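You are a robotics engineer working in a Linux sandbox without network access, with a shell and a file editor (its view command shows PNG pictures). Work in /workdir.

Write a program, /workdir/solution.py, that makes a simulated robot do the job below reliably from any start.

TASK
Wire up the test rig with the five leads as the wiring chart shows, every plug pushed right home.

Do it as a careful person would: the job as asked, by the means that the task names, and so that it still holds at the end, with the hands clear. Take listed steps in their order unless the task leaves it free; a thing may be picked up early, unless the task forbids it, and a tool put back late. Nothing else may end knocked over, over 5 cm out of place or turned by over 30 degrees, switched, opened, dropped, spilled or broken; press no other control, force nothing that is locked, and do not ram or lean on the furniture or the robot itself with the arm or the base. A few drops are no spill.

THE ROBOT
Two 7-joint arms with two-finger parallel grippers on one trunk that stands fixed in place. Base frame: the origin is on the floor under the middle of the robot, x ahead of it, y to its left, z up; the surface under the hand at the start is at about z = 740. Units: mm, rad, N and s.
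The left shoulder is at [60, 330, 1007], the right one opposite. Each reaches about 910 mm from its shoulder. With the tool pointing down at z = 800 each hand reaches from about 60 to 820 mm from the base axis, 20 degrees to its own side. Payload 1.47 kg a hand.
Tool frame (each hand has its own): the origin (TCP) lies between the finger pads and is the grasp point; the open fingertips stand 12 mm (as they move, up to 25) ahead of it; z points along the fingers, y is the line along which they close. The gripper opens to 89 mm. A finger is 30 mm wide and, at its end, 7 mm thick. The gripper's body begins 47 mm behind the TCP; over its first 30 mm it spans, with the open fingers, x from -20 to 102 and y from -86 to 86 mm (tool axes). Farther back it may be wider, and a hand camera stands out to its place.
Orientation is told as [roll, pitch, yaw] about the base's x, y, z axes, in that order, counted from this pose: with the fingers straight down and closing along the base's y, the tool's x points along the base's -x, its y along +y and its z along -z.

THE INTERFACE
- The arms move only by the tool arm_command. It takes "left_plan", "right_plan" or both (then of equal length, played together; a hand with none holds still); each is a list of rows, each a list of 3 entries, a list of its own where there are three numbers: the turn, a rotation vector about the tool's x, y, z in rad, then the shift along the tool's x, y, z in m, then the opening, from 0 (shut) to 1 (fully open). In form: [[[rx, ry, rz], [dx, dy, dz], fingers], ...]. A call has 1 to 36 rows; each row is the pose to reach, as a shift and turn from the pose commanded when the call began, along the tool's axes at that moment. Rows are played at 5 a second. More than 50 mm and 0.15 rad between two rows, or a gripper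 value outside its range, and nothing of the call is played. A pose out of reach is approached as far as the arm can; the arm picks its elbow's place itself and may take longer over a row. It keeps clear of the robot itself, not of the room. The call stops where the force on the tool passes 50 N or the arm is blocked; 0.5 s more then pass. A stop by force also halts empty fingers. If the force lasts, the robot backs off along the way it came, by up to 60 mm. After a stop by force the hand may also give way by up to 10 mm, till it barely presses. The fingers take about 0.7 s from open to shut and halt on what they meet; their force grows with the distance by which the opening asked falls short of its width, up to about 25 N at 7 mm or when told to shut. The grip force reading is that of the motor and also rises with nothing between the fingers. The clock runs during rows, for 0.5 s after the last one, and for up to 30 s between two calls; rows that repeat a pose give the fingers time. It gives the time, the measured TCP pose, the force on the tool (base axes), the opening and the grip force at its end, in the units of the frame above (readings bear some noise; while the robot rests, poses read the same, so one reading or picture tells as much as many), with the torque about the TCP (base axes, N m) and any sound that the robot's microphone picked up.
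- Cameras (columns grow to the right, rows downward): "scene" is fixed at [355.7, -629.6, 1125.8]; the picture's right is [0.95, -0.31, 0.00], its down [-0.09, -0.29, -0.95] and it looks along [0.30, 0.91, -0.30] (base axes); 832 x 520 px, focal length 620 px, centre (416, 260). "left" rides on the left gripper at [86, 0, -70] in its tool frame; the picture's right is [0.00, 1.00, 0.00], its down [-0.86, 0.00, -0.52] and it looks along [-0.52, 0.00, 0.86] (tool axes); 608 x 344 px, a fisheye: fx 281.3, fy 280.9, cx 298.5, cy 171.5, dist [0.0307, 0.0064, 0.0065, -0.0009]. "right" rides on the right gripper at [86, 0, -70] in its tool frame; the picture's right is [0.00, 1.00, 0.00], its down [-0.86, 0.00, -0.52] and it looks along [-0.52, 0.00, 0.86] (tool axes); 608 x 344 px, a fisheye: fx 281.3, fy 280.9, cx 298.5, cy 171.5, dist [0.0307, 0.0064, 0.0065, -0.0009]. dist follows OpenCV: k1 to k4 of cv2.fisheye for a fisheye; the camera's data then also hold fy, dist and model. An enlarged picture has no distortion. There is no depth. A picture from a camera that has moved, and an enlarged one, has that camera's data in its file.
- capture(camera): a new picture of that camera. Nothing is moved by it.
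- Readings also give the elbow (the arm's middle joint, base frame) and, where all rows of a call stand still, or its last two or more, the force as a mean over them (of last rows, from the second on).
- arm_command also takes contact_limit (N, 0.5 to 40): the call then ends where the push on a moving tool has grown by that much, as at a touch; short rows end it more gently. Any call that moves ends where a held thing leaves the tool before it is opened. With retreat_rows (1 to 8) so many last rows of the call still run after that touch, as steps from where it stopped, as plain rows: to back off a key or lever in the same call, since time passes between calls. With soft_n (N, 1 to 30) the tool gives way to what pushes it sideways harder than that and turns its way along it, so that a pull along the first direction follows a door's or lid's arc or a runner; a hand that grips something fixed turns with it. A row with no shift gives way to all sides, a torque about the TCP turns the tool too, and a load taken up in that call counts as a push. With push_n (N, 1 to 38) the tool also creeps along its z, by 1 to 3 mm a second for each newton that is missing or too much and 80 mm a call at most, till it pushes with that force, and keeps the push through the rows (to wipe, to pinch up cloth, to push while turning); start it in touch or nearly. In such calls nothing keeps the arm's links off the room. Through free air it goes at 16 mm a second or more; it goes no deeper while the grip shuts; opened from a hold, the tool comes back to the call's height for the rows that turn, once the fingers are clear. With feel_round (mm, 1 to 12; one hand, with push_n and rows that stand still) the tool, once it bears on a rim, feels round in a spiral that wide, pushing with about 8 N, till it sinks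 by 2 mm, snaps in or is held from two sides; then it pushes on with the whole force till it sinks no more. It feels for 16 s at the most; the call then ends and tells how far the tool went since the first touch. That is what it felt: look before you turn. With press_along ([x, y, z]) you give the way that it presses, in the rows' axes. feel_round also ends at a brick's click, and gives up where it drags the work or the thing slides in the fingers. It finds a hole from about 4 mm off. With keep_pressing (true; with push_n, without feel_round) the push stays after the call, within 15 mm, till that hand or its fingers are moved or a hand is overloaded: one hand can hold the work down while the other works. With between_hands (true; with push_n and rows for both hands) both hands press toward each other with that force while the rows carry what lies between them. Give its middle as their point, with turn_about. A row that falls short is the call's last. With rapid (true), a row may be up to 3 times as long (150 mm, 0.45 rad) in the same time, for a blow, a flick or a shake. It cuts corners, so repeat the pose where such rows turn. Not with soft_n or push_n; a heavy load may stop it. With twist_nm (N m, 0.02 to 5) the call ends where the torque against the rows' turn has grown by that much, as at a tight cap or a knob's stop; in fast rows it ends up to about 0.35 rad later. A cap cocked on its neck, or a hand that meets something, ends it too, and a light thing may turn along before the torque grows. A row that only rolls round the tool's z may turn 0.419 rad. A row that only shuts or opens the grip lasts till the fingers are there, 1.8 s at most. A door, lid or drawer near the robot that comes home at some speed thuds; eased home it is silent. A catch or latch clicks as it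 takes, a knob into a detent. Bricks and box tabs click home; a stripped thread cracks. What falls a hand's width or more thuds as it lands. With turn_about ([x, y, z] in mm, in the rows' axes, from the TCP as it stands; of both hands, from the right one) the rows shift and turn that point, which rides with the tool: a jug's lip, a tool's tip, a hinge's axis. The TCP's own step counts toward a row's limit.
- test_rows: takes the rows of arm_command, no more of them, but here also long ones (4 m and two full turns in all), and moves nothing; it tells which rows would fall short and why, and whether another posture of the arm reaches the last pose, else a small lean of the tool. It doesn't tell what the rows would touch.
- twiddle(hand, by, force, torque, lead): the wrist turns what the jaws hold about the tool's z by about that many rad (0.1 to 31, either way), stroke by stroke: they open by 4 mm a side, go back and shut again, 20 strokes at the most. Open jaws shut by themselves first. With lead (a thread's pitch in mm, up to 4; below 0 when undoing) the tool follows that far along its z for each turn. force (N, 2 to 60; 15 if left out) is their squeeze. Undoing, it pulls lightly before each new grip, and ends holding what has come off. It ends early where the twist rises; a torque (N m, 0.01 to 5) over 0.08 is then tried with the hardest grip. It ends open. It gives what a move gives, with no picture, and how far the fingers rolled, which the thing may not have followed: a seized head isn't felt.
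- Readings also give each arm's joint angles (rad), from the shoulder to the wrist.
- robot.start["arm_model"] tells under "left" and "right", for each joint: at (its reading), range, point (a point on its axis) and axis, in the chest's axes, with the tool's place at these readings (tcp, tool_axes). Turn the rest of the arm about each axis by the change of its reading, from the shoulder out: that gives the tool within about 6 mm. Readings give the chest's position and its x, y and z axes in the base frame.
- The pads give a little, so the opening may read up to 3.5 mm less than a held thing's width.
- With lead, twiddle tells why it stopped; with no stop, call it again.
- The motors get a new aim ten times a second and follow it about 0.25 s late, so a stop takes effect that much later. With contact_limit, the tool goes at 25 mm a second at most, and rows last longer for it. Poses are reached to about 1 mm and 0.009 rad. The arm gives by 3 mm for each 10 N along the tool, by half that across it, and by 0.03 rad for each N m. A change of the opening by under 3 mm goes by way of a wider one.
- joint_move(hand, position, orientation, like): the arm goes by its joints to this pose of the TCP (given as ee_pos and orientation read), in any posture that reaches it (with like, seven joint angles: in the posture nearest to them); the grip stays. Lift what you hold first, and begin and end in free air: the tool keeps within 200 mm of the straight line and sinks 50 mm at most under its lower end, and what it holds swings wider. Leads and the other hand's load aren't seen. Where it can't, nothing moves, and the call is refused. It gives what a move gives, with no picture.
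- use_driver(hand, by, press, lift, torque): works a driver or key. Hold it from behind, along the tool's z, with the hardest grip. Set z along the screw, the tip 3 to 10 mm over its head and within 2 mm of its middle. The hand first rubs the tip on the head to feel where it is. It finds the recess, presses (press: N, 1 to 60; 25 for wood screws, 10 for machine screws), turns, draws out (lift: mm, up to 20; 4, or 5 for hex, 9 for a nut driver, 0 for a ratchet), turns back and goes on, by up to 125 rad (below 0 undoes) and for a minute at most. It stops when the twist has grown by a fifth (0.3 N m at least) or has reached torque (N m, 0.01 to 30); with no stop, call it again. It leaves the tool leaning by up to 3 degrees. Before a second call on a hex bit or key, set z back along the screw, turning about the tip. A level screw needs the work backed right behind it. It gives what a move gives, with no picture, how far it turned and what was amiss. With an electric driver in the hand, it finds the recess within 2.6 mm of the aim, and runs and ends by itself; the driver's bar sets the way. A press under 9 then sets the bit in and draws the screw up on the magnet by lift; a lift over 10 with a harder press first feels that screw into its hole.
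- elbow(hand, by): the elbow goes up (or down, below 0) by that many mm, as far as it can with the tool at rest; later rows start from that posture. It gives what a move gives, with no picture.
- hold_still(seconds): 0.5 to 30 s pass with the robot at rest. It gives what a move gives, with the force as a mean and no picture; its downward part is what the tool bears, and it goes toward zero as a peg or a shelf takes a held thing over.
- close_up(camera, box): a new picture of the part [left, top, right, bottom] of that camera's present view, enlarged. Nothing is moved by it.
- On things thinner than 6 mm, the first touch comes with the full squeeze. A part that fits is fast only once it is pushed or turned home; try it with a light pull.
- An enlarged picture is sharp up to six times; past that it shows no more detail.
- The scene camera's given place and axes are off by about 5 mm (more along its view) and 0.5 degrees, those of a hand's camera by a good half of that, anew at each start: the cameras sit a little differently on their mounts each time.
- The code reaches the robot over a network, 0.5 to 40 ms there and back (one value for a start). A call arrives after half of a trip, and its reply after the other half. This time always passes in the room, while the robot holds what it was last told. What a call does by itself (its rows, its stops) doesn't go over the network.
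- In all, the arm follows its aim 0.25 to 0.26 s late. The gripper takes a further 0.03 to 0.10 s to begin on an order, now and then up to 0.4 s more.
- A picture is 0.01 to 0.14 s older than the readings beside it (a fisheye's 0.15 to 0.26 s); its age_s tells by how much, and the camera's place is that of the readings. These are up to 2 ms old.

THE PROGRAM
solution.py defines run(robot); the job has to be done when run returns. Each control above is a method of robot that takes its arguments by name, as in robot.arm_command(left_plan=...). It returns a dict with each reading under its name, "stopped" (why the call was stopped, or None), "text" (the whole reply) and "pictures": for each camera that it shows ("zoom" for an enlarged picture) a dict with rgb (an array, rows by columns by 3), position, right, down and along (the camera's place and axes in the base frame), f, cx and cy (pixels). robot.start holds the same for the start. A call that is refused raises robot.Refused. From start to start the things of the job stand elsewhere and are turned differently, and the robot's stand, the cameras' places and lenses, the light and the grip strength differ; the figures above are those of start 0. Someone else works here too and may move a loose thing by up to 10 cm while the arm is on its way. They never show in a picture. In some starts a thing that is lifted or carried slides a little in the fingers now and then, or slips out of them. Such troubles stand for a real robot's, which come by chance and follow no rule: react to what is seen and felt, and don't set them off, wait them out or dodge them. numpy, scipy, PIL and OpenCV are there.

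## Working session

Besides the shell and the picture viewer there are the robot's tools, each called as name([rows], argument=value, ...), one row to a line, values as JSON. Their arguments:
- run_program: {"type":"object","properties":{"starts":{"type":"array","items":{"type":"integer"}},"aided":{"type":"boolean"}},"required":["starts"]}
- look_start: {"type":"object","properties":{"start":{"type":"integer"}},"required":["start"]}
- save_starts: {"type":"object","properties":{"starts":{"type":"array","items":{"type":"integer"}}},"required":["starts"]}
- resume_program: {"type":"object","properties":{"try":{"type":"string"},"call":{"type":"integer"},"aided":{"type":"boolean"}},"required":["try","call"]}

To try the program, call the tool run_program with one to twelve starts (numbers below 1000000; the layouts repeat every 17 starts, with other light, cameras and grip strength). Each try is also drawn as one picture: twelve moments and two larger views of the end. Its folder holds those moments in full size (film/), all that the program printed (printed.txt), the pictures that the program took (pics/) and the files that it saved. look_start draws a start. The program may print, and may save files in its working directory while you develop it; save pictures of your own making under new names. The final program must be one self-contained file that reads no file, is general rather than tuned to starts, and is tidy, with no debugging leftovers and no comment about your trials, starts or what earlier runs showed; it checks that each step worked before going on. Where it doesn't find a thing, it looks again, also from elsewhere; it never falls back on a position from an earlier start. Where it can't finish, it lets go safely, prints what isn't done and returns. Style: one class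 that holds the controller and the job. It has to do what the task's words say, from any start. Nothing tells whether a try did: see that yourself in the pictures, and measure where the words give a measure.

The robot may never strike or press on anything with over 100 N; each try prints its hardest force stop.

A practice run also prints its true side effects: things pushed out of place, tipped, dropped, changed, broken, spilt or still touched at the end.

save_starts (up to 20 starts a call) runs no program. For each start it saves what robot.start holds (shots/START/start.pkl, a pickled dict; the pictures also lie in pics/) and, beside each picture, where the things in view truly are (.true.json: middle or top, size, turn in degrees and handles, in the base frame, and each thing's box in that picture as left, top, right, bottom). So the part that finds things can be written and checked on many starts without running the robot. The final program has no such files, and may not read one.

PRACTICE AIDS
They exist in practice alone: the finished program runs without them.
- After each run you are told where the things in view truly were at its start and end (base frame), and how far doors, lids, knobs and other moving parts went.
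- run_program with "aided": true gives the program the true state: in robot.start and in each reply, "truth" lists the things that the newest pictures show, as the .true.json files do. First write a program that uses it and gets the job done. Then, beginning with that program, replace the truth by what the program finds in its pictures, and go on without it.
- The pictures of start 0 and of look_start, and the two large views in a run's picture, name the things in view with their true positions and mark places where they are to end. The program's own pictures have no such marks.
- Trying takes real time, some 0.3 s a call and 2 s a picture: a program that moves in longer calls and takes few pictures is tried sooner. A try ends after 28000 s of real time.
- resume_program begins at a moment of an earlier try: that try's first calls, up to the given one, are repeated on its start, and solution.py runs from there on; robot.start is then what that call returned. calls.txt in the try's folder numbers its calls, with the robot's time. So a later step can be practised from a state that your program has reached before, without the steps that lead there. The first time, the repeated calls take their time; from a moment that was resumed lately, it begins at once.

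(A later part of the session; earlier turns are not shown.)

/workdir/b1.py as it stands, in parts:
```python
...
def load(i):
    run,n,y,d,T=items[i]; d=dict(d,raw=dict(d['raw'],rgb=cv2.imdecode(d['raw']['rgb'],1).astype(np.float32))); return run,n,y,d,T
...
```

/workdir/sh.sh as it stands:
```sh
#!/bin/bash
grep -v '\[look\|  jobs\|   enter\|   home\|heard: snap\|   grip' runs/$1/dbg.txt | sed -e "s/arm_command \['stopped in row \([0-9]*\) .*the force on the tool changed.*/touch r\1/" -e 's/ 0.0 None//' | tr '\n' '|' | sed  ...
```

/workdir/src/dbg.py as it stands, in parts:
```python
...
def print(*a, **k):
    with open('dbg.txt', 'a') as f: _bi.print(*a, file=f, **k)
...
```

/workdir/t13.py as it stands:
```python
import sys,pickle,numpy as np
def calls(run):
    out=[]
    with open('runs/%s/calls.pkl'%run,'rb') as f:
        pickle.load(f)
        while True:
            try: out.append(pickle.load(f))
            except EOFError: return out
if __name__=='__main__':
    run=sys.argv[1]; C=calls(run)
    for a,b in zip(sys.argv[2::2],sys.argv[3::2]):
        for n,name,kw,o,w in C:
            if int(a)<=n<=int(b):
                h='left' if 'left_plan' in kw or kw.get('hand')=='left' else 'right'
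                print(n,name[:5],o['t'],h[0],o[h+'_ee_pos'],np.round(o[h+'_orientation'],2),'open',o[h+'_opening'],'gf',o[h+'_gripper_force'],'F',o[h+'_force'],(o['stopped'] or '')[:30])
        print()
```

run_program(starts=[300,303,305,308,310,311,312,315,329,301,307,309], aided=true)

```text
start 300: the program ran to its end; ended at 930 s after 485 calls; force stops 0; side effects: none; picture: runs/028_start300/film.png
truly, at the start (base frame, mm): red power lead middle [505.0, 478.0, 743.0]; yellow power plug middle [599.0, 473.0, 746.0], turned -113.0 degrees; yellow power plug middle [574.0, 414.0, 746.0], turned -113.0 degrees; red power lead middle [500.0, 2.0, 743.0]; yellow power plug middle [563.0, 71.0, 746.0], turned -62.0 degrees; yellow power plug middle [592.0, 15.0, 746.0], turned -62.0 degrees; black motor lead middle [462.0, 241.0, 743.0]; orange motor plug middle [554.0, 242.0, 746.0], turned -110.0 degrees; orange motor plug middle [532.0, 182.0, 746.0], turned -110.0 degrees; blue signal lead middle [548.0, 160.0, 743.0]; white signal plug middle [633.0, 169.0, 746.0], turned -95.0 degrees; white signal plug middle [628.0, 105.0, 746.0], turned -94.0 degrees; blue signal lead middle [525.0, -80.0, 743.0]; white signal plug middle [617.0, -81.0, 746.0], turned -111.0 degrees; white signal plug middle [594.0, -141.0, 746.0], turned -111.0 degrees; flight controller middle [518.0, -260.0, 744.0], turned 0.0 degrees
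truly, at the end (base frame, mm): red power lead middle [609.0, 409.0, 760.0]; yellow power plug middle [694.0, 461.0, 774.0], turned -90.0 degrees; yellow power plug middle [694.0, 357.0, 774.0], turned -90.0 degrees; red power lead middle [607.0, 284.0, 761.0]; yellow power plug middle [694.0, 315.0, 774.0], turned -90.0 degrees; yellow power plug middle [694.0, 253.0, 774.0], turned -90.0 degrees; black motor lead middle [608.0, 159.0, 765.0]; orange motor plug middle [692.0, 211.0, 774.0], turned -90.0 degrees; orange motor plug middle [691.0, 107.0, 774.0], turned -90.0 degrees; blue signal lead middle [611.0, 116.0, 764.0]; white signal plug middle [692.0, 169.0, 774.0], turned -90.0 degrees; white signal plug middle [692.0, 45.0, 774.0], turned -90.0 degrees; blue signal lead middle [606.0, -70.0, 764.0]; white signal plug middle [692.0, -39.0, 774.0], turned -90.0 degrees; white signal plug middle [691.0, -101.0, 774.0], turned -90.0 degrees; drone camera middle [515.0, -410.0, 751.0], turned 180.0 degrees
wired 10 looks 87

start 303: the program ran to its end; ended at 813 s after 452 calls; force stops 0; side effects: none; picture: runs/028_start303/film.png
truly, at the start (base frame, mm): red power lead middle [356.0, 393.0, 743.0]; yellow power plug middle [439.0, 437.0, 746.0], turned -82.0 degrees; yellow power plug middle [448.0, 374.0, 746.0], turned -82.0 degrees; red power lead middle [363.0, 55.0, 743.0]; yellow power plug middle [451.0, 86.0, 746.0], turned -91.0 degrees; yellow power plug middle [450.0, 22.0, 746.0], turned -91.0 degrees; black motor lead middle [335.0, 317.0, 743.0]; orange motor plug middle [425.0, 302.0, 746.0], turned -120.0 degrees; orange motor plug middle [394.0, 247.0, 746.0], turned -120.0 degrees; blue signal lead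 middle [394.0, 286.0, 751.0]; white signal plug middle [483.0, 291.0, 746.0], turned -107.0 degrees; white signal plug middle [464.0, 230.0, 746.0], turned -107.0 degrees; blue signal lead middle [406.0, -126.0, 743.0]; white signal plug middle [482.0, -74.0, 746.0], turned -76.0 degrees; white signal plug middle [497.0, -137.0, 746.0], turned -76.0 degrees; wiring chart middle [803.0, 140.0, 873.0], turned -94.0 degrees
truly, at the end (base frame, mm): red power lead middle [458.0, 409.0, 764.0]; yellow power plug middle [543.0, 461.0, 774.0], turned -90.0 degrees; yellow power plug middle [544.0, 357.0, 774.0], turned -90.0 degrees; red power lead middle [457.0, 284.0, 762.0]; yellow power plug middle [543.0, 315.0, 774.0], turned -90.0 degrees; yellow power plug middle [543.0, 253.0, 774.0], turned -90.0 degrees; black motor lead middle [458.0, 158.0, 768.0]; orange motor plug middle [541.0, 211.0, 774.0], turned -90.0 degrees; orange motor plug middle [541.0, 107.0, 774.0], turned -90.0 degrees; blue signal lead middle [461.0, 107.0, 771.0]; white signal plug middle [542.0, 169.0, 774.0], turned -90.0 degrees; white signal plug middle [541.0, 45.0, 774.0], turned -90.0 degrees; blue signal lead middle [457.0, -70.0, 763.0]; white signal plug middle [542.0, -39.0, 774.0], turned -90.0 degrees; white signal plug middle [542.0, -101.0, 774.0], turned -90.0 degrees; drone camera middle [365.0, -410.0, 751.0], turned -180.0 degrees
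wired 10 looks 88

start 305: the program ran to its end; ended at 2434 s after 1320 calls; force stops 1, the hardest at 50 N; side effects: none; picture: runs/028_start305/film.png
truly, at the start (base frame, mm): red power lead middle [445.0, 391.0, 743.0]; yellow power plug middle [539.0, 399.0, 746.0], turned -105.0 degrees; yellow power plug middle [522.0, 337.0, 746.0], turned -105.0 degrees; red power lead middle [399.0, 69.0, 743.0]; yellow power plug middle [476.0, 123.0, 747.0], turned -75.0 degrees; yellow power plug middle [492.0, 60.0, 747.0], turned -74.0 degrees; black motor lead middle [437.0, 240.0, 743.0]; orange motor plug middle [520.0, 280.0, 746.0], turned -84.0 degrees; orange motor plug middle [526.0, 217.0, 746.0], turned -84.0 degrees; blue signal lead middle [462.0, 133.0, 743.0]; white signal plug middle [541.0, 172.0, 746.0], turned -92.0 degrees; white signal plug middle [539.0, 108.0, 746.0], turned -92.0 degrees; blue signal lead middle [441.0, 10.0, 744.0]; white signal plug middle [532.0, 2.0, 746.0], turned -116.0 degrees; white signal plug middle [505.0, -56.0, 746.0], turned -115.0 degrees
truly, at the end (base frame, mm): red power lead middle [558.0, 359.0, 764.0]; yellow power plug middle [643.0, 411.0, 774.0], turned -90.0 degrees; yellow power plug middle [643.0, 307.0, 774.0], turned -90.0 degrees; red power lead middle [554.0, 231.0, 755.0]; yellow power plug middle [628.0, 229.0, 748.0], turned -124.0 degrees; yellow power plug middle [643.0, 203.0, 774.0], turned -90.0 degrees; black motor lead middle [558.0, 109.0, 765.0]; orange motor plug middle [641.0, 161.0, 774.0], turned -90.0 degrees; orange motor plug middle [641.0, 57.0, 774.0], turned -90.0 degrees; blue signal lead middle [567.0, 48.0, 763.0]; white signal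 plug middle [642.0, 119.0, 774.0], turned -90.0 degrees; white signal plug middle [642.0, -5.0, 774.0], turned -90.0 degrees; blue signal lead middle [555.0, -120.0, 770.0]; white signal plug middle [641.0, -89.0, 775.0], turned -90.0 degrees; white signal plug middle [642.0, -151.0, 774.0], turned -90.0 degrees; drone camera middle [465.0, -460.0, 751.0], turned -180.0 degrees
wired 9 looks 249

start 308: the program ran to its end; ended at 644 s after 370 calls; force stops 0; side effects: none; picture: runs/028_start308/film.png
truly, at the start (base frame, mm): red power lead middle [566.0, 449.0, 743.0]; yellow power plug middle [660.0, 454.0, 746.0], turned -107.0 degrees; yellow power plug middle [641.0, 393.0, 746.0], turned -107.0 degrees; red power lead middle [521.0, 8.0, 743.0]; yellow power plug middle [613.0, 20.0, 746.0], turned -102.0 degrees; yellow power plug middle [600.0, -42.0, 746.0], turned -103.0 degrees; black motor lead middle [504.0, 213.0, 743.0]; orange motor plug middle [574.0, 272.0, 746.0], turned -71.0 degrees; orange motor plug middle [595.0, 212.0, 746.0], turned -71.0 degrees; blue signal lead middle [528.0, 90.0, 743.0]; white signal plug middle [614.0, 127.0, 746.0], turned -86.0 degrees; white signal plug middle [613.0, 67.0, 746.0], turned -83.0 degrees; blue signal lead middle [558.0, -157.0, 743.0]; white signal plug middle [644.0, -123.0, 746.0], turned -89.0 degrees; white signal plug middle [645.0, -187.0, 746.0], turned -89.0 degrees; flight controller middle [518.0, -310.0, 744.0], turned 0.0 degrees
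truly, at the end (base frame, mm): red power lead middle [608.0, 359.0, 764.0]; yellow power plug middle [694.0, 411.0, 774.0], turned -90.0 degrees; yellow power plug middle [694.0, 307.0, 774.0], turned -90.0 degrees; red power lead middle [608.0, 233.0, 759.0]; yellow power plug middle [694.0, 265.0, 774.0], turned -90.0 degrees; yellow power plug middle [694.0, 203.0, 774.0], turned -90.0 degrees; black motor lead middle [608.0, 109.0, 765.0]; orange motor plug middle [692.0, 161.0, 774.0], turned -90.0 degrees; orange motor plug middle [691.0, 57.0, 774.0], turned -90.0 degrees; blue signal lead middle [610.0, 57.0, 763.0]; white signal plug middle [691.0, 119.0, 774.0], turned -90.0 degrees; white signal plug middle [691.0, -5.0, 774.0], turned -90.0 degrees; blue signal lead middle [607.0, -120.0, 763.0]; white signal plug middle [691.0, -89.0, 774.0], turned -90.0 degrees; white signal plug middle [691.0, -151.0, 774.0], turned -90.0 degrees; drone camera middle [515.0, -460.0, 751.0], turned 180.0 degrees
wired 10 looks 75

start 310: the program ran to its end; ended at 638 s after 372 calls; force stops 0; side effects: none; picture: runs/028_start310/film.png
truly, at the start (base frame, mm): red power lead middle [371.0, 320.0, 743.0]; yellow power plug middle [446.0, 377.0, 746.0], turned -73.0 degrees; yellow power plug middle [465.0, 316.0, 746.0], turned -73.0 degrees; red power lead middle [448.0, -1.0, 743.0]; yellow power plug middle [540.0, 17.0, 746.0], turned -99.0 degrees; yellow power plug middle [530.0, -46.0, 746.0], turned -99.0 degrees; black motor lead middle [413.0, 201.0, 743.0]; orange motor plug middle [477.0, 266.0, 746.0], turned -65.0 degrees; orange motor plug middle [504.0, 208.0, 746.0], turned -65.0 degrees; blue signal lead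 middle [441.0, 119.0, 743.0]; white signal plug middle [523.0, 159.0, 746.0], turned -85.0 degrees; white signal plug middle [529.0, 95.0, 746.0], turned -85.0 degrees; blue signal lead middle [360.0, -95.0, 743.0]; white signal plug middle [450.0, -79.0, 746.0], turned -100.0 degrees; white signal plug middle [439.0, -142.0, 746.0], turned -100.0 degrees; propeller duct middle [530.0, -303.0, 753.0], turned -90.0 degrees
truly, at the end (base frame, mm): red power lead middle [508.0, 359.0, 764.0]; yellow power plug middle [594.0, 411.0, 774.0], turned -90.0 degrees; yellow power plug middle [594.0, 307.0, 774.0], turned -90.0 degrees; red power lead middle [506.0, 234.0, 764.0]; yellow power plug middle [594.0, 265.0, 774.0], turned -90.0 degrees; yellow power plug middle [594.0, 203.0, 774.0], turned -90.0 degrees; black motor lead middle [508.0, 109.0, 766.0]; orange motor plug middle [591.0, 161.0, 774.0], turned -90.0 degrees; orange motor plug middle [591.0, 57.0, 774.0], turned -90.0 degrees; blue signal lead middle [510.0, 57.0, 764.0]; white signal plug middle [592.0, 119.0, 774.0], turned -90.0 degrees; white signal plug middle [591.0, -5.0, 774.0], turned -90.0 degrees; blue signal lead middle [506.0, -120.0, 764.0]; white signal plug middle [591.0, -89.0, 774.0], turned -90.0 degrees; white signal plug middle [591.0, -151.0, 774.0], turned -90.0 degrees; drone camera middle [415.0, -460.0, 751.0], turned 180.0 degrees
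wired 10 looks 76

start 311: the program ran to its end; ended at 706 s after 393 calls; force stops 0; side effects: none; picture: runs/028_start311/film.png
truly, at the start (base frame, mm): red power lead middle [371.0, 327.0, 744.0]; yellow power plug middle [456.0, 367.0, 746.0], turned -85.0 degrees; yellow power plug middle [461.0, 302.0, 747.0], turned -85.0 degrees; red power lead middle [470.0, 83.0, 748.0]; yellow power plug middle [562.0, 105.0, 746.0], turned -104.0 degrees; yellow power plug middle [547.0, 43.0, 747.0], turned -103.0 degrees; black motor lead middle [454.0, 310.0, 743.0]; orange motor plug middle [541.0, 339.0, 746.0], turned -92.0 degrees; orange motor plug middle [539.0, 275.0, 746.0], turned -92.0 degrees; blue signal lead middle [394.0, 165.0, 743.0]; white signal plug middle [476.0, 206.0, 746.0], turned -84.0 degrees; white signal plug middle [483.0, 142.0, 746.0], turned -84.0 degrees; blue signal lead middle [383.0, 65.0, 743.0]; white signal plug middle [474.0, 56.0, 746.0], turned -116.0 degrees; white signal plug middle [446.0, -2.0, 746.0], turned -116.0 degrees; propeller duct middle [530.0, -253.0, 753.0], turned -90.0 degrees
truly, at the end (base frame, mm): red power lead middle [508.0, 409.0, 763.0]; yellow power plug middle [594.0, 461.0, 774.0], turned -90.0 degrees; yellow power plug middle [594.0, 357.0, 774.0], turned -90.0 degrees; red power lead middle [509.0, 273.0, 773.0]; yellow power plug middle [594.0, 315.0, 774.0], turned -90.0 degrees; yellow power plug middle [593.0, 253.0, 774.0], turned -90.0 degrees; black motor lead middle [508.0, 159.0, 762.0]; orange motor plug middle [591.0, 211.0, 774.0], turned -90.0 degrees; orange motor plug middle [591.0, 107.0, 774.0], turned -90.0 degrees; blue signal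 lead middle [506.0, -70.0, 764.0]; white signal plug middle [592.0, -39.0, 774.0], turned -90.0 degrees; white signal plug middle [592.0, -101.0, 774.0], turned -90.0 degrees; blue signal lead middle [510.0, 107.0, 765.0]; white signal plug middle [592.0, 169.0, 774.0], turned -90.0 degrees; white signal plug middle [592.0, 45.0, 774.0], turned -90.0 degrees; drone camera middle [415.0, -410.0, 751.0], turned -180.0 degrees
wired 10 looks 76

start 312: the program ran to its end; ended at 821 s after 442 calls; force stops 0; side effects: none; picture: runs/028_start312/film.png
truly, at the start (base frame, mm): red power lead middle [368.0, 340.0, 744.0]; yellow power plug middle [435.0, 406.0, 746.0], turned -65.0 degrees; yellow power plug middle [459.0, 353.0, 747.0], turned -60.0 degrees; red power lead middle [351.0, -4.0, 743.0]; yellow power plug middle [431.0, 45.0, 746.0], turned -78.0 degrees; yellow power plug middle [444.0, -17.0, 746.0], turned -78.0 degrees; black motor lead middle [359.0, 286.0, 745.0]; orange motor plug middle [456.0, 289.0, 746.0], turned -104.0 degrees; orange motor plug middle [424.0, 226.0, 746.0], turned -109.0 degrees; blue signal lead middle [425.0, 241.0, 743.0]; white signal plug middle [509.0, 277.0, 746.0], turned -88.0 degrees; white signal plug middle [512.0, 213.0, 746.0], turned -88.0 degrees; blue signal lead middle [388.0, -113.0, 743.0]; white signal plug middle [466.0, -65.0, 746.0], turned -79.0 degrees; white signal plug middle [478.0, -128.0, 746.0], turned -79.0 degrees; propeller duct middle [480.0, -303.0, 753.0], turned -90.0 degrees
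truly, at the end (base frame, mm): red power lead middle [459.0, 358.0, 760.0]; yellow power plug middle [543.0, 411.0, 774.0], turned -90.0 degrees; yellow power plug middle [543.0, 307.0, 774.0], turned -90.0 degrees; red power lead middle [456.0, 234.0, 764.0]; yellow power plug middle [543.0, 265.0, 774.0], turned -90.0 degrees; yellow power plug middle [544.0, 203.0, 774.0], turned -90.0 degrees; black motor lead middle [459.0, 109.0, 762.0]; orange motor plug middle [541.0, 161.0, 774.0], turned -90.0 degrees; orange motor plug middle [541.0, 57.0, 774.0], turned -90.0 degrees; blue signal lead middle [457.0, -120.0, 764.0]; white signal plug middle [541.0, -89.0, 774.0], turned -90.0 degrees; white signal plug middle [542.0, -151.0, 774.0], turned -90.0 degrees; blue signal lead middle [460.0, 57.0, 765.0]; white signal plug middle [541.0, 119.0, 774.0], turned -90.0 degrees; white signal plug middle [541.0, -5.0, 774.0], turned -90.0 degrees; drone camera middle [365.0, -460.0, 751.0], turned -180.0 degrees
wired 10 looks 82

start 315: the program ran to its end; ended at 880 s after 479 calls; force stops 0; side effects: none; picture: runs/028_start315/film.png
truly, at the start (base frame, mm): red power lead middle [460.0, 438.0, 743.0]; yellow power plug middle [553.0, 431.0, 746.0], turned -114.0 degrees; yellow power plug middle [527.0, 372.0, 746.0], turned -114.0 degrees; red power lead middle [454.0, 4.0, 743.0]; yellow power plug middle [545.0, 27.0, 746.0], turned -96.0 degrees; yellow power plug middle [539.0, -37.0, 746.0], turned -96.0 degrees; black motor lead middle [406.0, 194.0, 745.0]; orange motor plug middle [497.0, 189.0, 746.0], turned -111.0 degrees; orange motor plug middle [474.0, 135.0, 746.0], turned -111.0 degrees; blue signal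 lead middle [451.0, 151.0, 743.0]; white signal plug middle [541.0, 137.0, 746.0], turned -119.0 degrees; white signal plug middle [510.0, 81.0, 746.0], turned -119.0 degrees; blue signal lead middle [501.0, -83.0, 743.0]; white signal plug middle [592.0, -90.0, 746.0], turned -115.0 degrees; white signal plug middle [565.0, -148.0, 746.0], turned -115.0 degrees; flight controller middle [468.0, -310.0, 744.0], turned 0.0 degrees
truly, at the end (base frame, mm): red power lead middle [559.0, 359.0, 760.0]; yellow power plug middle [644.0, 411.0, 774.0], turned -90.0 degrees; yellow power plug middle [643.0, 307.0, 774.0], turned -90.0 degrees; red power lead middle [557.0, 234.0, 763.0]; yellow power plug middle [644.0, 265.0, 774.0], turned -90.0 degrees; yellow power plug middle [643.0, 203.0, 774.0], turned -90.0 degrees; black motor lead middle [558.0, 109.0, 765.0]; orange motor plug middle [642.0, 161.0, 774.0], turned -90.0 degrees; orange motor plug middle [641.0, 57.0, 774.0], turned -90.0 degrees; blue signal lead middle [560.0, 57.0, 763.0]; white signal plug middle [641.0, 119.0, 774.0], turned -90.0 degrees; white signal plug middle [642.0, -5.0, 774.0], turned -90.0 degrees; blue signal lead middle [556.0, -120.0, 765.0]; white signal plug middle [641.0, -89.0, 774.0], turned -90.0 degrees; white signal plug middle [641.0, -151.0, 774.0], turned -90.0 degrees; drone camera middle [465.0, -460.0, 751.0], turned -180.0 degrees
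wired 10 looks 91

start 329: the program ran to its end; ended at 777 s after 412 calls; force stops 0; side effects: none; picture: runs/028_start329/film.png
truly, at the start (base frame, mm): red power lead middle [368.0, 340.0, 744.0]; yellow power plug middle [435.0, 406.0, 746.0], turned -65.0 degrees; yellow power plug middle [459.0, 353.0, 747.0], turned -60.0 degrees; red power lead middle [351.0, -4.0, 743.0]; yellow power plug middle [431.0, 45.0, 746.0], turned -78.0 degrees; yellow power plug middle [444.0, -18.0, 746.0], turned -78.0 degrees; black motor lead middle [359.0, 285.0, 745.0]; orange motor plug middle [456.0, 289.0, 746.0], turned -104.0 degrees; orange motor plug middle [424.0, 226.0, 746.0], turned -109.0 degrees; blue signal lead middle [425.0, 241.0, 743.0]; white signal plug middle [509.0, 277.0, 746.0], turned -88.0 degrees; white signal plug middle [512.0, 213.0, 746.0], turned -88.0 degrees; blue signal lead middle [388.0, -113.0, 743.0]; white signal plug middle [466.0, -65.0, 746.0], turned -79.0 degrees; white signal plug middle [478.0, -128.0, 746.0], turned -79.0 degrees; propeller duct middle [480.0, -303.0, 753.0], turned -90.0 degrees
truly, at the end (base frame, mm): red power lead middle [458.0, 359.0, 764.0]; yellow power plug middle [544.0, 411.0, 774.0], turned -90.0 degrees; yellow power plug middle [544.0, 307.0, 774.0], turned -90.0 degrees; red power lead middle [457.0, 234.0, 761.0]; yellow power plug middle [544.0, 265.0, 774.0], turned -90.0 degrees; yellow power plug middle [544.0, 203.0, 774.0], turned -90.0 degrees; black motor lead middle [459.0, 109.0, 763.0]; orange motor plug middle [542.0, 161.0, 774.0], turned -90.0 degrees; orange motor plug middle [541.0, 57.0, 774.0], turned -90.0 degrees; blue signal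 lead middle [456.0, -120.0, 763.0]; white signal plug middle [541.0, -89.0, 774.0], turned -90.0 degrees; white signal plug middle [541.0, -151.0, 774.0], turned -90.0 degrees; blue signal lead middle [460.0, 57.0, 765.0]; white signal plug middle [542.0, 119.0, 774.0], turned -90.0 degrees; white signal plug middle [542.0, -5.0, 774.0], turned -90.0 degrees; drone camera middle [365.0, -460.0, 751.0], turned 180.0 degrees
wired 10 looks 78

start 301: the program ran to its end; ended at 766 s after 431 calls; force stops 0; side effects: none; picture: runs/028_start301/film.png
truly, at the start (base frame, mm): red power lead middle [367.0, 442.0, 743.0]; yellow power plug middle [459.0, 423.0, 746.0], turned -122.0 degrees; yellow power plug middle [425.0, 368.0, 746.0], turned -122.0 degrees; red power lead middle [387.0, 81.0, 743.0]; yellow power plug middle [481.0, 83.0, 746.0], turned -108.0 degrees; yellow power plug middle [460.0, 23.0, 746.0], turned -108.0 degrees; black motor lead middle [397.0, 318.0, 743.0]; orange motor plug middle [483.0, 359.0, 746.0], turned -93.0 degrees; orange motor plug middle [480.0, 295.0, 746.0], turned -93.0 degrees; blue signal lead middle [504.0, 92.0, 743.0]; white signal plug middle [567.0, 87.0, 746.0], turned -89.0 degrees; white signal plug middle [568.0, 23.0, 746.0], turned -89.0 degrees; blue signal lead middle [421.0, -10.0, 743.0]; white signal plug middle [509.0, -34.0, 746.0], turned -125.0 degrees; white signal plug middle [472.0, -86.0, 746.0], turned -125.0 degrees; propeller duct middle [530.0, -253.0, 753.0], turned -90.0 degrees
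truly, at the end (base frame, mm): red power lead middle [508.0, 409.0, 764.0]; yellow power plug middle [593.0, 461.0, 774.0], turned -90.0 degrees; yellow power plug middle [594.0, 357.0, 774.0], turned -90.0 degrees; red power lead middle [507.0, 284.0, 760.0]; yellow power plug middle [593.0, 315.0, 774.0], turned -90.0 degrees; yellow power plug middle [593.0, 253.0, 774.0], turned -90.0 degrees; black motor lead middle [510.0, 149.0, 765.0]; orange motor plug middle [592.0, 211.0, 774.0], turned -90.0 degrees; orange motor plug middle [591.0, 107.0, 774.0], turned -90.0 degrees; blue signal lead middle [522.0, 127.0, 759.0]; white signal plug middle [592.0, 169.0, 774.0], turned -90.0 degrees; white signal plug middle [592.0, 45.0, 774.0], turned -90.0 degrees; blue signal lead middle [506.0, -70.0, 765.0]; white signal plug middle [591.0, -39.0, 774.0], turned -90.0 degrees; white signal plug middle [592.0, -101.0, 774.0], turned -90.0 degrees; drone camera middle [415.0, -410.0, 751.0], turned -180.0 degrees
wired 10 looks 82

start 307: the program ran to its end; ended at 702 s after 393 calls; force stops 0; side effects: none; picture: runs/028_start307/film.png
truly, at the start (base frame, mm): red power lead middle [471.0, 366.0, 743.0]; yellow power plug middle [534.0, 435.0, 746.0], turned -62.0 degrees; yellow power plug middle [564.0, 378.0, 746.0], turned -62.0 degrees; red power lead middle [484.0, -26.0, 743.0]; yellow power plug middle [546.0, 44.0, 746.0], turned -62.0 degrees; yellow power plug middle [577.0, -12.0, 746.0], turned -61.0 degrees; black motor lead middle [480.0, 252.0, 743.0]; orange motor plug middle [559.0, 299.0, 746.0], turned -80.0 degrees; orange motor plug middle [570.0, 236.0, 746.0], turned -80.0 degrees; blue signal lead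 middle [455.0, 106.0, 743.0]; white signal plug middle [513.0, 177.0, 746.0], turned -60.0 degrees; white signal plug middle [546.0, 122.0, 746.0], turned -60.0 degrees; blue signal lead middle [459.0, -174.0, 743.0]; white signal plug middle [528.0, -114.0, 746.0], turned -69.0 degrees; white signal plug middle [551.0, -174.0, 746.0], turned -69.0 degrees; flight controller middle [468.0, -310.0, 744.0], turned 0.0 degrees
truly, at the end (base frame, mm): red power lead middle [558.0, 359.0, 764.0]; yellow power plug middle [644.0, 411.0, 774.0], turned -90.0 degrees; yellow power plug middle [644.0, 307.0, 774.0], turned -90.0 degrees; red power lead middle [558.0, 233.0, 760.0]; yellow power plug middle [644.0, 265.0, 774.0], turned -90.0 degrees; yellow power plug middle [644.0, 203.0, 774.0], turned -90.0 degrees; black motor lead middle [558.0, 109.0, 763.0]; orange motor plug middle [642.0, 161.0, 774.0], turned -90.0 degrees; orange motor plug middle [641.0, 57.0, 774.0], turned -90.0 degrees; blue signal lead middle [560.0, 57.0, 766.0]; white signal plug middle [642.0, 119.0, 774.0], turned -90.0 degrees; white signal plug middle [641.0, -5.0, 774.0], turned -90.0 degrees; blue signal lead middle [556.0, -120.0, 765.0]; white signal plug middle [642.0, -89.0, 774.0], turned -90.0 degrees; white signal plug middle [641.0, -151.0, 774.0], turned -90.0 degrees; drone camera middle [465.0, -460.0, 751.0], turned 180.0 degrees
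wired 10 looks 74

start 309: the program ran to its end; ended at 827 s after 446 calls; force stops 0; side effects: none; picture: runs/028_start309/film.png
truly, at the start (base frame, mm): red power lead middle [449.0, 461.0, 743.0]; yellow power plug middle [541.0, 477.0, 746.0], turned -100.0 degrees; yellow power plug middle [530.0, 414.0, 746.0], turned -100.0 degrees; red power lead middle [469.0, 6.0, 745.0]; yellow power plug middle [541.0, 68.0, 746.0], turned -71.0 degrees; yellow power plug middle [561.0, 7.0, 746.0], turned -71.0 degrees; black motor lead middle [499.0, 315.0, 743.0]; orange motor plug middle [591.0, 315.0, 746.0], turned -111.0 degrees; orange motor plug middle [568.0, 255.0, 746.0], turned -111.0 degrees; blue signal lead middle [519.0, 204.0, 743.0]; white signal plug middle [610.0, 198.0, 746.0], turned -114.0 degrees; white signal plug middle [584.0, 140.0, 746.0], turned -114.0 degrees; blue signal lead middle [429.0, -58.0, 743.0]; white signal plug middle [503.0, -4.0, 746.0], turned -74.0 degrees; white signal plug middle [521.0, -66.0, 746.0], turned -74.0 degrees; flight controller middle [468.0, -260.0, 744.0], turned 0.0 degrees
truly, at the end (base frame, mm): red power lead middle [559.0, 409.0, 763.0]; yellow power plug middle [644.0, 461.0, 774.0], turned -90.0 degrees; yellow power plug middle [644.0, 357.0, 774.0], turned -90.0 degrees; red power lead middle [557.0, 280.0, 765.0]; yellow power plug middle [644.0, 315.0, 774.0], turned -90.0 degrees; yellow power plug middle [644.0, 253.0, 774.0], turned -90.0 degrees; black motor lead middle [558.0, 159.0, 766.0]; orange motor plug middle [642.0, 211.0, 774.0], turned -90.0 degrees; orange motor plug middle [642.0, 107.0, 774.0], turned -90.0 degrees; blue signal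 lead middle [560.0, 107.0, 764.0]; white signal plug middle [642.0, 169.0, 774.0], turned -90.0 degrees; white signal plug middle [642.0, 45.0, 774.0], turned -90.0 degrees; blue signal lead middle [556.0, -70.0, 764.0]; white signal plug middle [641.0, -39.0, 774.0], turned -90.0 degrees; white signal plug middle [641.0, -101.0, 774.0], turned -90.0 degrees; drone camera middle [465.0, -410.0, 751.0], turned 180.0 degrees
wired 10 looks 86
```

```bash
cd /workdir; for r in runs/028_*; do echo "== $r"; grep -h 'Trouble\|leant\|thud\|short\|Traceback' $r/dbg.txt | cut -c1-140 | sort | uniq -c; done; ./sh.sh 028_start305 330 | head -24
```

```text
== runs/028_start300
      1       > 10.2 7 joint_move ['the left forearm leant on something, up to 14 N', 'stopped (left hand): the arm was blocked; the commanded pose 
      1       > 11.5 8 joint_move ['the left forearm leant on something, up to 23 N', 'stopped (left hand): the arm was blocked; the commanded pose 
      1       > 15.2 9 joint_move ['the left forearm leant on something, up to 5 N']
      1       > 4.3 2 joint_move ['the left forearm leant on something, up to 20 N', 'stopped (left hand): the arm was blocked; the commanded pose i
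      1       > 5.5 3 joint_move ['the left forearm leant on something, up to 27 N', 'stopped (left hand): the arm was blocked; the commanded pose i
      1       > 6.5 4 joint_move ['the left forearm leant on something, up to 24 N', 'stopped (left hand): the arm was blocked; the commanded pose i
      1       > 8.0 5 joint_move ['the left forearm leant on something, up to 32 N', 'stopped (left hand): the arm was blocked; the commanded pose i
      1       > 9.1 6 joint_move ['the left forearm leant on something, up to 21 N', 'stopped (left hand): the arm was blocked; the commanded pose i
      7 Trouble: the left arm was stopped: stopped (left hand): the arm was blocked; the commanded pose is now the measured one
== runs/028_start301
== runs/028_start303
== runs/028_start305
     10 Trouble: the power plug sits badly in the fingers
== runs/028_start307
== runs/028_start308
== runs/028_start309
== runs/028_start310
== runs/028_start311
== runs/028_start312
== runs/028_start315
      1 Trouble: the power plug sits badly in the fingers
== runs/028_start329
t 106.6 p(-118,-10,-15)(-134,-72,-15) p(-181,-289,15)(-165,-353,16)<s0.5 s(-123,-406,-26)(-149,-465,-25)<p0.5 s(-114,-238,-2)(-116,-302,-1)<p1.0 m(-135,-131,5)(-129,-194,6)| plan 13.8 MOVE right signal [-150. -465.] -> RADIO OUT None expect [ -97. -417.] 
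t 181.2 s(-67,-405,47)(W) p(-118,-10,-14)(-135,-72,-15) p(-188,-324,71)(-111,-430,63) s(-114,-238,3)(-117,-303,5)<p1.0 m(-135,-130,5)(-129,-194,5)| plan 13.0 MOVE left signal [ -68. -406.] -> AUX 2 None expect [ -13. -562.] 
t 220.4 p(-118,-10,-14)(-135,-72,-15) s(-114,-238,3)(-116,-303,5)<p1.0 p(-188,-325,71)(-51,-482,11) m(-135,-130,5)(-129,-194,5)| .. plan 13.6 MOVE left signal [-114. -239.] -> DATA 0.0 expect [ -40. -362.] 
t 279.4 s(W)(-86,-338,-18) p(-117,-10,-15)(-134,-72,-15) p(-146,-361,63)(-56,-484,17) m(-135,-131,5)(-129,-194,5)| plan 24.7 MOVE left cable [-194. -501.] -> [-208. -66.] 0.0 expect [-80. -92.] 0.5| > 300.6 145 touch r7| > 323.0 153 touch r2
t 349.5 s(W)(-80,-348,-24) p(-128,-12,-19)(-135,-72,-15)<p0.5 p(-88,-6,5)(-85,-108,-3)<p0.5 m(-135,-131,5)(-129,-194,6)| plan 6.3 MOVE left signal [ -81. -349.] -> SPEED None expect [ -13. -292.] 
t 388.6 p(-128,-12,-19)(-135,-72,-15)<p0.5 p(-88,-6,5)(-85,-108,-3)<p0.5 m(-135,-131,5)(-129,-194,6)| plan 6.2 MOVE left motor [-129. -195.] -> MOTOR IN None expect [-128. -209.] 
t 426.9 m(-128,-204,74)(W) p(-128,-12,-19)(-134,-72,-15)<p0.5 p(-87,-6,4)(-85,-108,-2)<p0.5| plan 5.7 MOVE left motor [-129. -204.] -> MOTOR None expect [ -13. -354.] 
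t 462.7 p(-128,-12,-19)(-134,-72,-15)<p0.5 p(-87,-6,4)(-85,-108,-2)<p0.5| plan 4.2 MOVE left power [ -85. -108.] -> POWER 0.0 expect [ -40. -138.] 
t 537.0 p(-31,-163,-31)(W) p(-128,-12,-19)(-135,-72,-15)| plan 2.5 MOVE left power [ -31. -164.] -> FUSE OUT None expect [ -13. -208.] | locate 0.72 0.99 6.991891177649222 [-0.03 0.23 0.13]| > 568.3 286 touch r4|Trouble: the power plug sits badly in the fingers
t 663.9 p(-47,-143,5)(W) p(-128,-12,-19)(-135,-72,-15)| plan 0.6 MOVE left power [ -47. -143.] -> FUSE OUT None expect [ -13. -208.] | locate 0.57 1.0 7.7819808711716405 [-0.11 0.25 -0.06]| > 694.3 353 touch r4|Trouble: the power plug sits badly in the fingers
t 788.9 p(-50,-143,6)(W) p(-128,-12,-19)(-135,-72,-15)| plan 3.5 MOVE left power [ -51. -143.] -> FUSE OUT None expect [ -13. -208.] | locate 0.55 0.99 7.99586630440831 [-0.13 0.26 -0.06]| > 819.7 420 touch r4|Trouble: the power plug sits badly in the fingers
t 914.0 p(-50,-142,7)(W) p(-128,-12,-19)(-135,-72,-15)| plan 6.6 MOVE left power [ -51. -143.] -> FUSE OUT None expect [ -13. -208.] | locate 0.57 0.97 7.737657032448624 [-0.12 0.25 -0.06]| > 945.3 487 touch r4|Trouble: the power plug sits badly in the fingers
t 1037.5 p(-52,-142,6)(W) p(-128,-12,-19)(-135,-72,-15)| plan 8.5 MOVE left power [ -13. -208.] -> POWER 0.0 expect [ -40. -138.] | > 1049.5 545 arm_command ['heard: pop']
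t 1133.8 p(-39,-146,-5)(W) p(-128,-12,-19)(-135,-72,-15)| plan 10.1 MOVE left power [ -13. -208.] -> POWER -16.0 expect [ -40. -154.] | > 1149.3 604 arm_command ['heard: pop']
t 1247.0 p(-29,-178,-35)(W) p(-128,-12,-19)(-135,-72,-15)| plan 10.8 MOVE left power [ -13. -208.] -> [ -63. -190.] 0.0 expect [ -63. -120.] | > 1258.6 664 arm_command ['heard: pop']| > 1277.4 670 touch r7
t 1349.5 p(-128,-12,-19)(-135,-72,-15) p(-77,-156,-24)(-67,-193,11)| plan 0.7 MOVE left power [-129. -12.] -> 12 V None expect [ -97. -103.] 
t 1381.0 p(W)(-94,-108,-49) p(-77,-156,-24)(-67,-193,11)| plan 0.6 MOVE left power [ -95. -109.] -> FUSE IN None expect [-13. 0.] 
t 1414.0 p(-77,-156,-24)(-67,-193,11)| plan 0.2 MOVE left power [ -78. -157.] -> FUSE OUT None expect [ -54. -207.] | locate 0.72 1.0 6.705530459602414 [-0. 0.23 0.08]| > 1437.7 767 arm_command ['stopped in row 4 (left hand): the force on the tool passed its limit at 50 N (the readings']|Trouble: the power plug sits badly in the
t 1538.9 p(-58,-144,-2)(-54,-207,6)| plan 1.0 MOVE left power [ -55. -207.] -> POWER -16.0 expect [ -40. -154.] 
t 1591.4 p(-29,-178,-33)(W)| plan 8.0 MOVE left power [ -13. -208.] -> POWER -16.0 expect [ -40. -154.] | > 1602.7 856 arm_command ['heard: pop']
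t 1720.2 p(-28,-176,-33)(W)| plan 6.6 MOVE left power [ -29. -177.] -> FUSE OUT None expect [ -13. -208.] | locate 0.64 1.0 7.169906854387932 [-0. 0.22 0.01]| > 1743.7 936 touch r4|Trouble: the power plug sits badly in the fingers
t 1846.7 p(-48,-141,5)(W)| plan 0.0 MOVE left power [ -48. -142.] -> FUSE OUT None expect [ -13. -208.] | locate 0.59 0.98 7.072535118551514 [-0.11 0.24 -0.05]| > 1875.9 1010 touch r3|Trouble: the power plug sits badly in the fingers
t 1977.6 p(-48,-143,4)(W)| plan 3.0 MOVE left power [ -48. -144.] -> FUSE OUT None expect [ -13. -208.] | locate 0.58 0.99 7.60322190552904 [-0.11 0.25 -0.05]| > 2008.2 1085 touch r4|Trouble: the power plug sits badly in the fingers
t 2114.3 p(-50,-142,6)(W)| plan 6.0 MOVE left power [ -50. -143.] -> FUSE OUT None expect [ -13. -208.] | locate 0.49 0.96 7.000666419367349 [-0.12 0.25 -0.06]| > 2143.6 1159 touch r4|Trouble: the power plug sits badly in the fingers
```

```bash
cd /workdir; python - <<'E'
from t13 import *
import pickle
s=pickle.load(open('runs/028_start300/calls.pkl','rb'))
print(s['left_ee_pos'],s['left_joint angles'],s['left_elbow'],s['right_ee_pos'],s['right_elbow'])
C=calls('028_start300')
for n,name,kw,o,w in C:
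    if n<=12: print(n,name,np.round(kw.get('like',0),2),list(kw)[0],o['left_ee_pos'],o['left_joint angles'],o['left_elbow'],o['right_ee_pos'],w)
E
head -20 runs/028_start300/dbg.txt | cut -c1-200
```

```text
[454.2, 467.9, 1059.4] [-1.098, -0.276, 0.663, 1.997, 0.173, 1.367, 2.653] [71.5, 280.7, 1299.6] [387.4, -59.7, 1111.8] [62.4, -326.2, 1306.2]
1 arm_command 0 right_plan [454.2, 468.3, 1059.3] [-1.098, -0.276, 0.663, 1.995, 0.173, 1.367, 2.655] [73.6, 281.2, 1302.4] [400.7, -400.6, 1080.9] 480.0
2 joint_move [ 1.71  1.09 -2.09  2.04  0.9   1.76  2.61] hand [473.7, 427.7, 1043.3] [-0.599, -0.112, 0.162, 1.962, 0.377, 1.429, 2.606] [80.4, 336.0, 1305.5] [400.6, -400.3, 1080.9] 480.0
3 joint_move [ 2.06  0.65 -2.1   2.09  0.55  1.44  2.91] hand [473.4, 426.4, 1041.0] [-0.599, -0.101, 0.166, 1.953, 0.37, 1.438, 2.608] [83.8, 336.1, 1302.2] [400.6, -400.5, 1080.8] 480.0
4 joint_move [ 1.71  1.09 -2.09  2.04  0.9   1.76  2.61] hand [475.1, 425.0, 1040.8] [-0.595, -0.094, 0.168, 1.948, 0.374, 1.442, 2.601] [82.6, 335.9, 1306.0] [400.5, -400.5, 1080.9] 480.0
5 joint_move [ 2.06  0.65 -2.1   2.09  0.55  1.44  2.91] hand [474.4, 392.2, 1022.7] [-0.579, -0.026, 0.173, 1.943, 0.457, 1.51, 2.651] [100.5, 346.3, 1301.8] [400.5, -400.6, 1080.9] 480.0
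6 joint_move [ 1.71  1.09 -2.09  2.04  0.9   1.76  2.61] hand [469.2, 389.9, 1019.2] [-0.578, -0.023, 0.173, 1.948, 0.452, 1.525, 2.628] [102.6, 345.7, 1302.2] [400.7, -400.4, 1080.8] 480.0
7 joint_move [ 2.06  0.65 -2.1   2.09  0.55  1.44  2.91] hand [470.4, 390.0, 1017.2] [-0.576, -0.016, 0.175, 1.943, 0.447, 1.524, 2.632] [107.8, 348.3, 1303.2] [400.6, -400.3, 1080.9] 480.0
8 joint_move [ 1.71  1.09 -2.09  2.04  0.9   1.76  2.61] hand [477.4, 378.9, 1009.5] [-0.569, 0.024, 0.18, 1.934, 0.483, 1.527, 2.581] [112.8, 353.3, 1299.1] [400.6, -400.5, 1080.9] 480.0
9 joint_move [ 2.06  0.65 -2.1   2.09  0.55  1.44  2.91] hand [449.8, 230.2, 1030.1] [2.0, 0.707, -2.087, 2.087, 0.604, 1.471, 2.861] [30.5, 158.2, 1248.3] [400.6, -400.3, 1080.9] 480.0
10 arm_command 0 left_plan [398.2, 301.7, 1081.3] [2.072, 0.771, -2.381, 2.129, 0.504, 1.616, 2.693] [8.3, 157.3, 1245.3] [400.6, -400.3, 1080.9] 480.0
11 arm_command 0 left_plan [430.4, 181.1, 1099.1] [2.182, 0.951, -2.288, 2.112, 0.728, 1.485, 2.901] [-34.4, 122.8, 1202.6] [400.6, -400.3, 1080.9] 480.0
      > 4.3 2 joint_move ['the left forearm leant on something, up to 20 N', 'stopped (left hand): the arm was blocked; the commanded pose is now the measured one']
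Trouble: the left arm was stopped: stopped (left hand): the arm was blocked; the commanded pose is now the measured one
      > 5.5 3 joint_move ['the left forearm leant on something, up to 27 N', 'stopped (left hand): the arm was blocked; the commanded pose is now the measured one']
Trouble: the left arm was stopped: stopped (left hand): the arm was blocked; the commanded pose is now the measured one
      > 6.5 4 joint_move ['the left forearm leant on something, up to 24 N', 'stopped (left hand): the arm was blocked; the commanded pose is now the measured one']
Trouble: the left arm was stopped: stopped (left hand): the arm was blocked; the commanded pose is now the measured one
      > 8.0 5 joint_move ['the left forearm leant on something, up to 32 N', 'stopped (left hand): the arm was blocked; the commanded pose is now the measured one']
Trouble: the left arm was stopped: stopped (left hand): the arm was blocked; the commanded pose is now the measured one
      > 9.1 6 joint_move ['the left forearm leant on something, up to 21 N', 'stopped (left hand): the arm was blocked; the commanded pose is now the measured one']
Trouble: the left arm was stopped: stopped (left hand): the arm was blocked; the commanded pose is now the measured one
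      > 10.2 7 joint_move ['the left forearm leant on something, up to 14 N', 'stopped (left hand): the arm was blocked; the commanded pose is now the measured one']
Trouble: the left arm was stopped: stopped (left hand): the arm was blocked; the commanded pose is now the measured one
      > 11.5 8 joint_move ['the left forearm leant on something, up to 23 N', 'stopped (left hand): the arm was blocked; the commanded pose is now the measured one']
Trouble: the left arm was stopped: stopped (left hand): the arm was blocked; the commanded pose is now the measured one
      > 15.2 9 joint_move ['the left forearm leant on something, up to 5 N']
t 111.8 s(-87,-540,-20)(-110,-600,-20) p(-143,-392,27)(-113,-448,27) p(-106,15,-22)(-131,-43,-22) s(-71,-291,-4)(-76,-355,-4)<m1.0 m(-149,-217,-19)(-171,-277,-19)
  plan 10.4 MOVE left motor [-150. -217.] -> [ -63. -140.] 0.0 expect [ -63. -210.] 
   [look 15 hover call 66 ]
t 182.7 p(-143,-391,27)(-113,-448,27) s(-87,-539,-20)(-110,-599,-20) p(-106,15,-22)(-131,-43,-22) s(-71,-291,-4)(-76,-355,-4) m(-61,-138,-5)(-81,-201,-5)
  plan 7.2 MOVE left power [-114. -449.] -> [-170. -449.] None expect [-163. -392.] 
```

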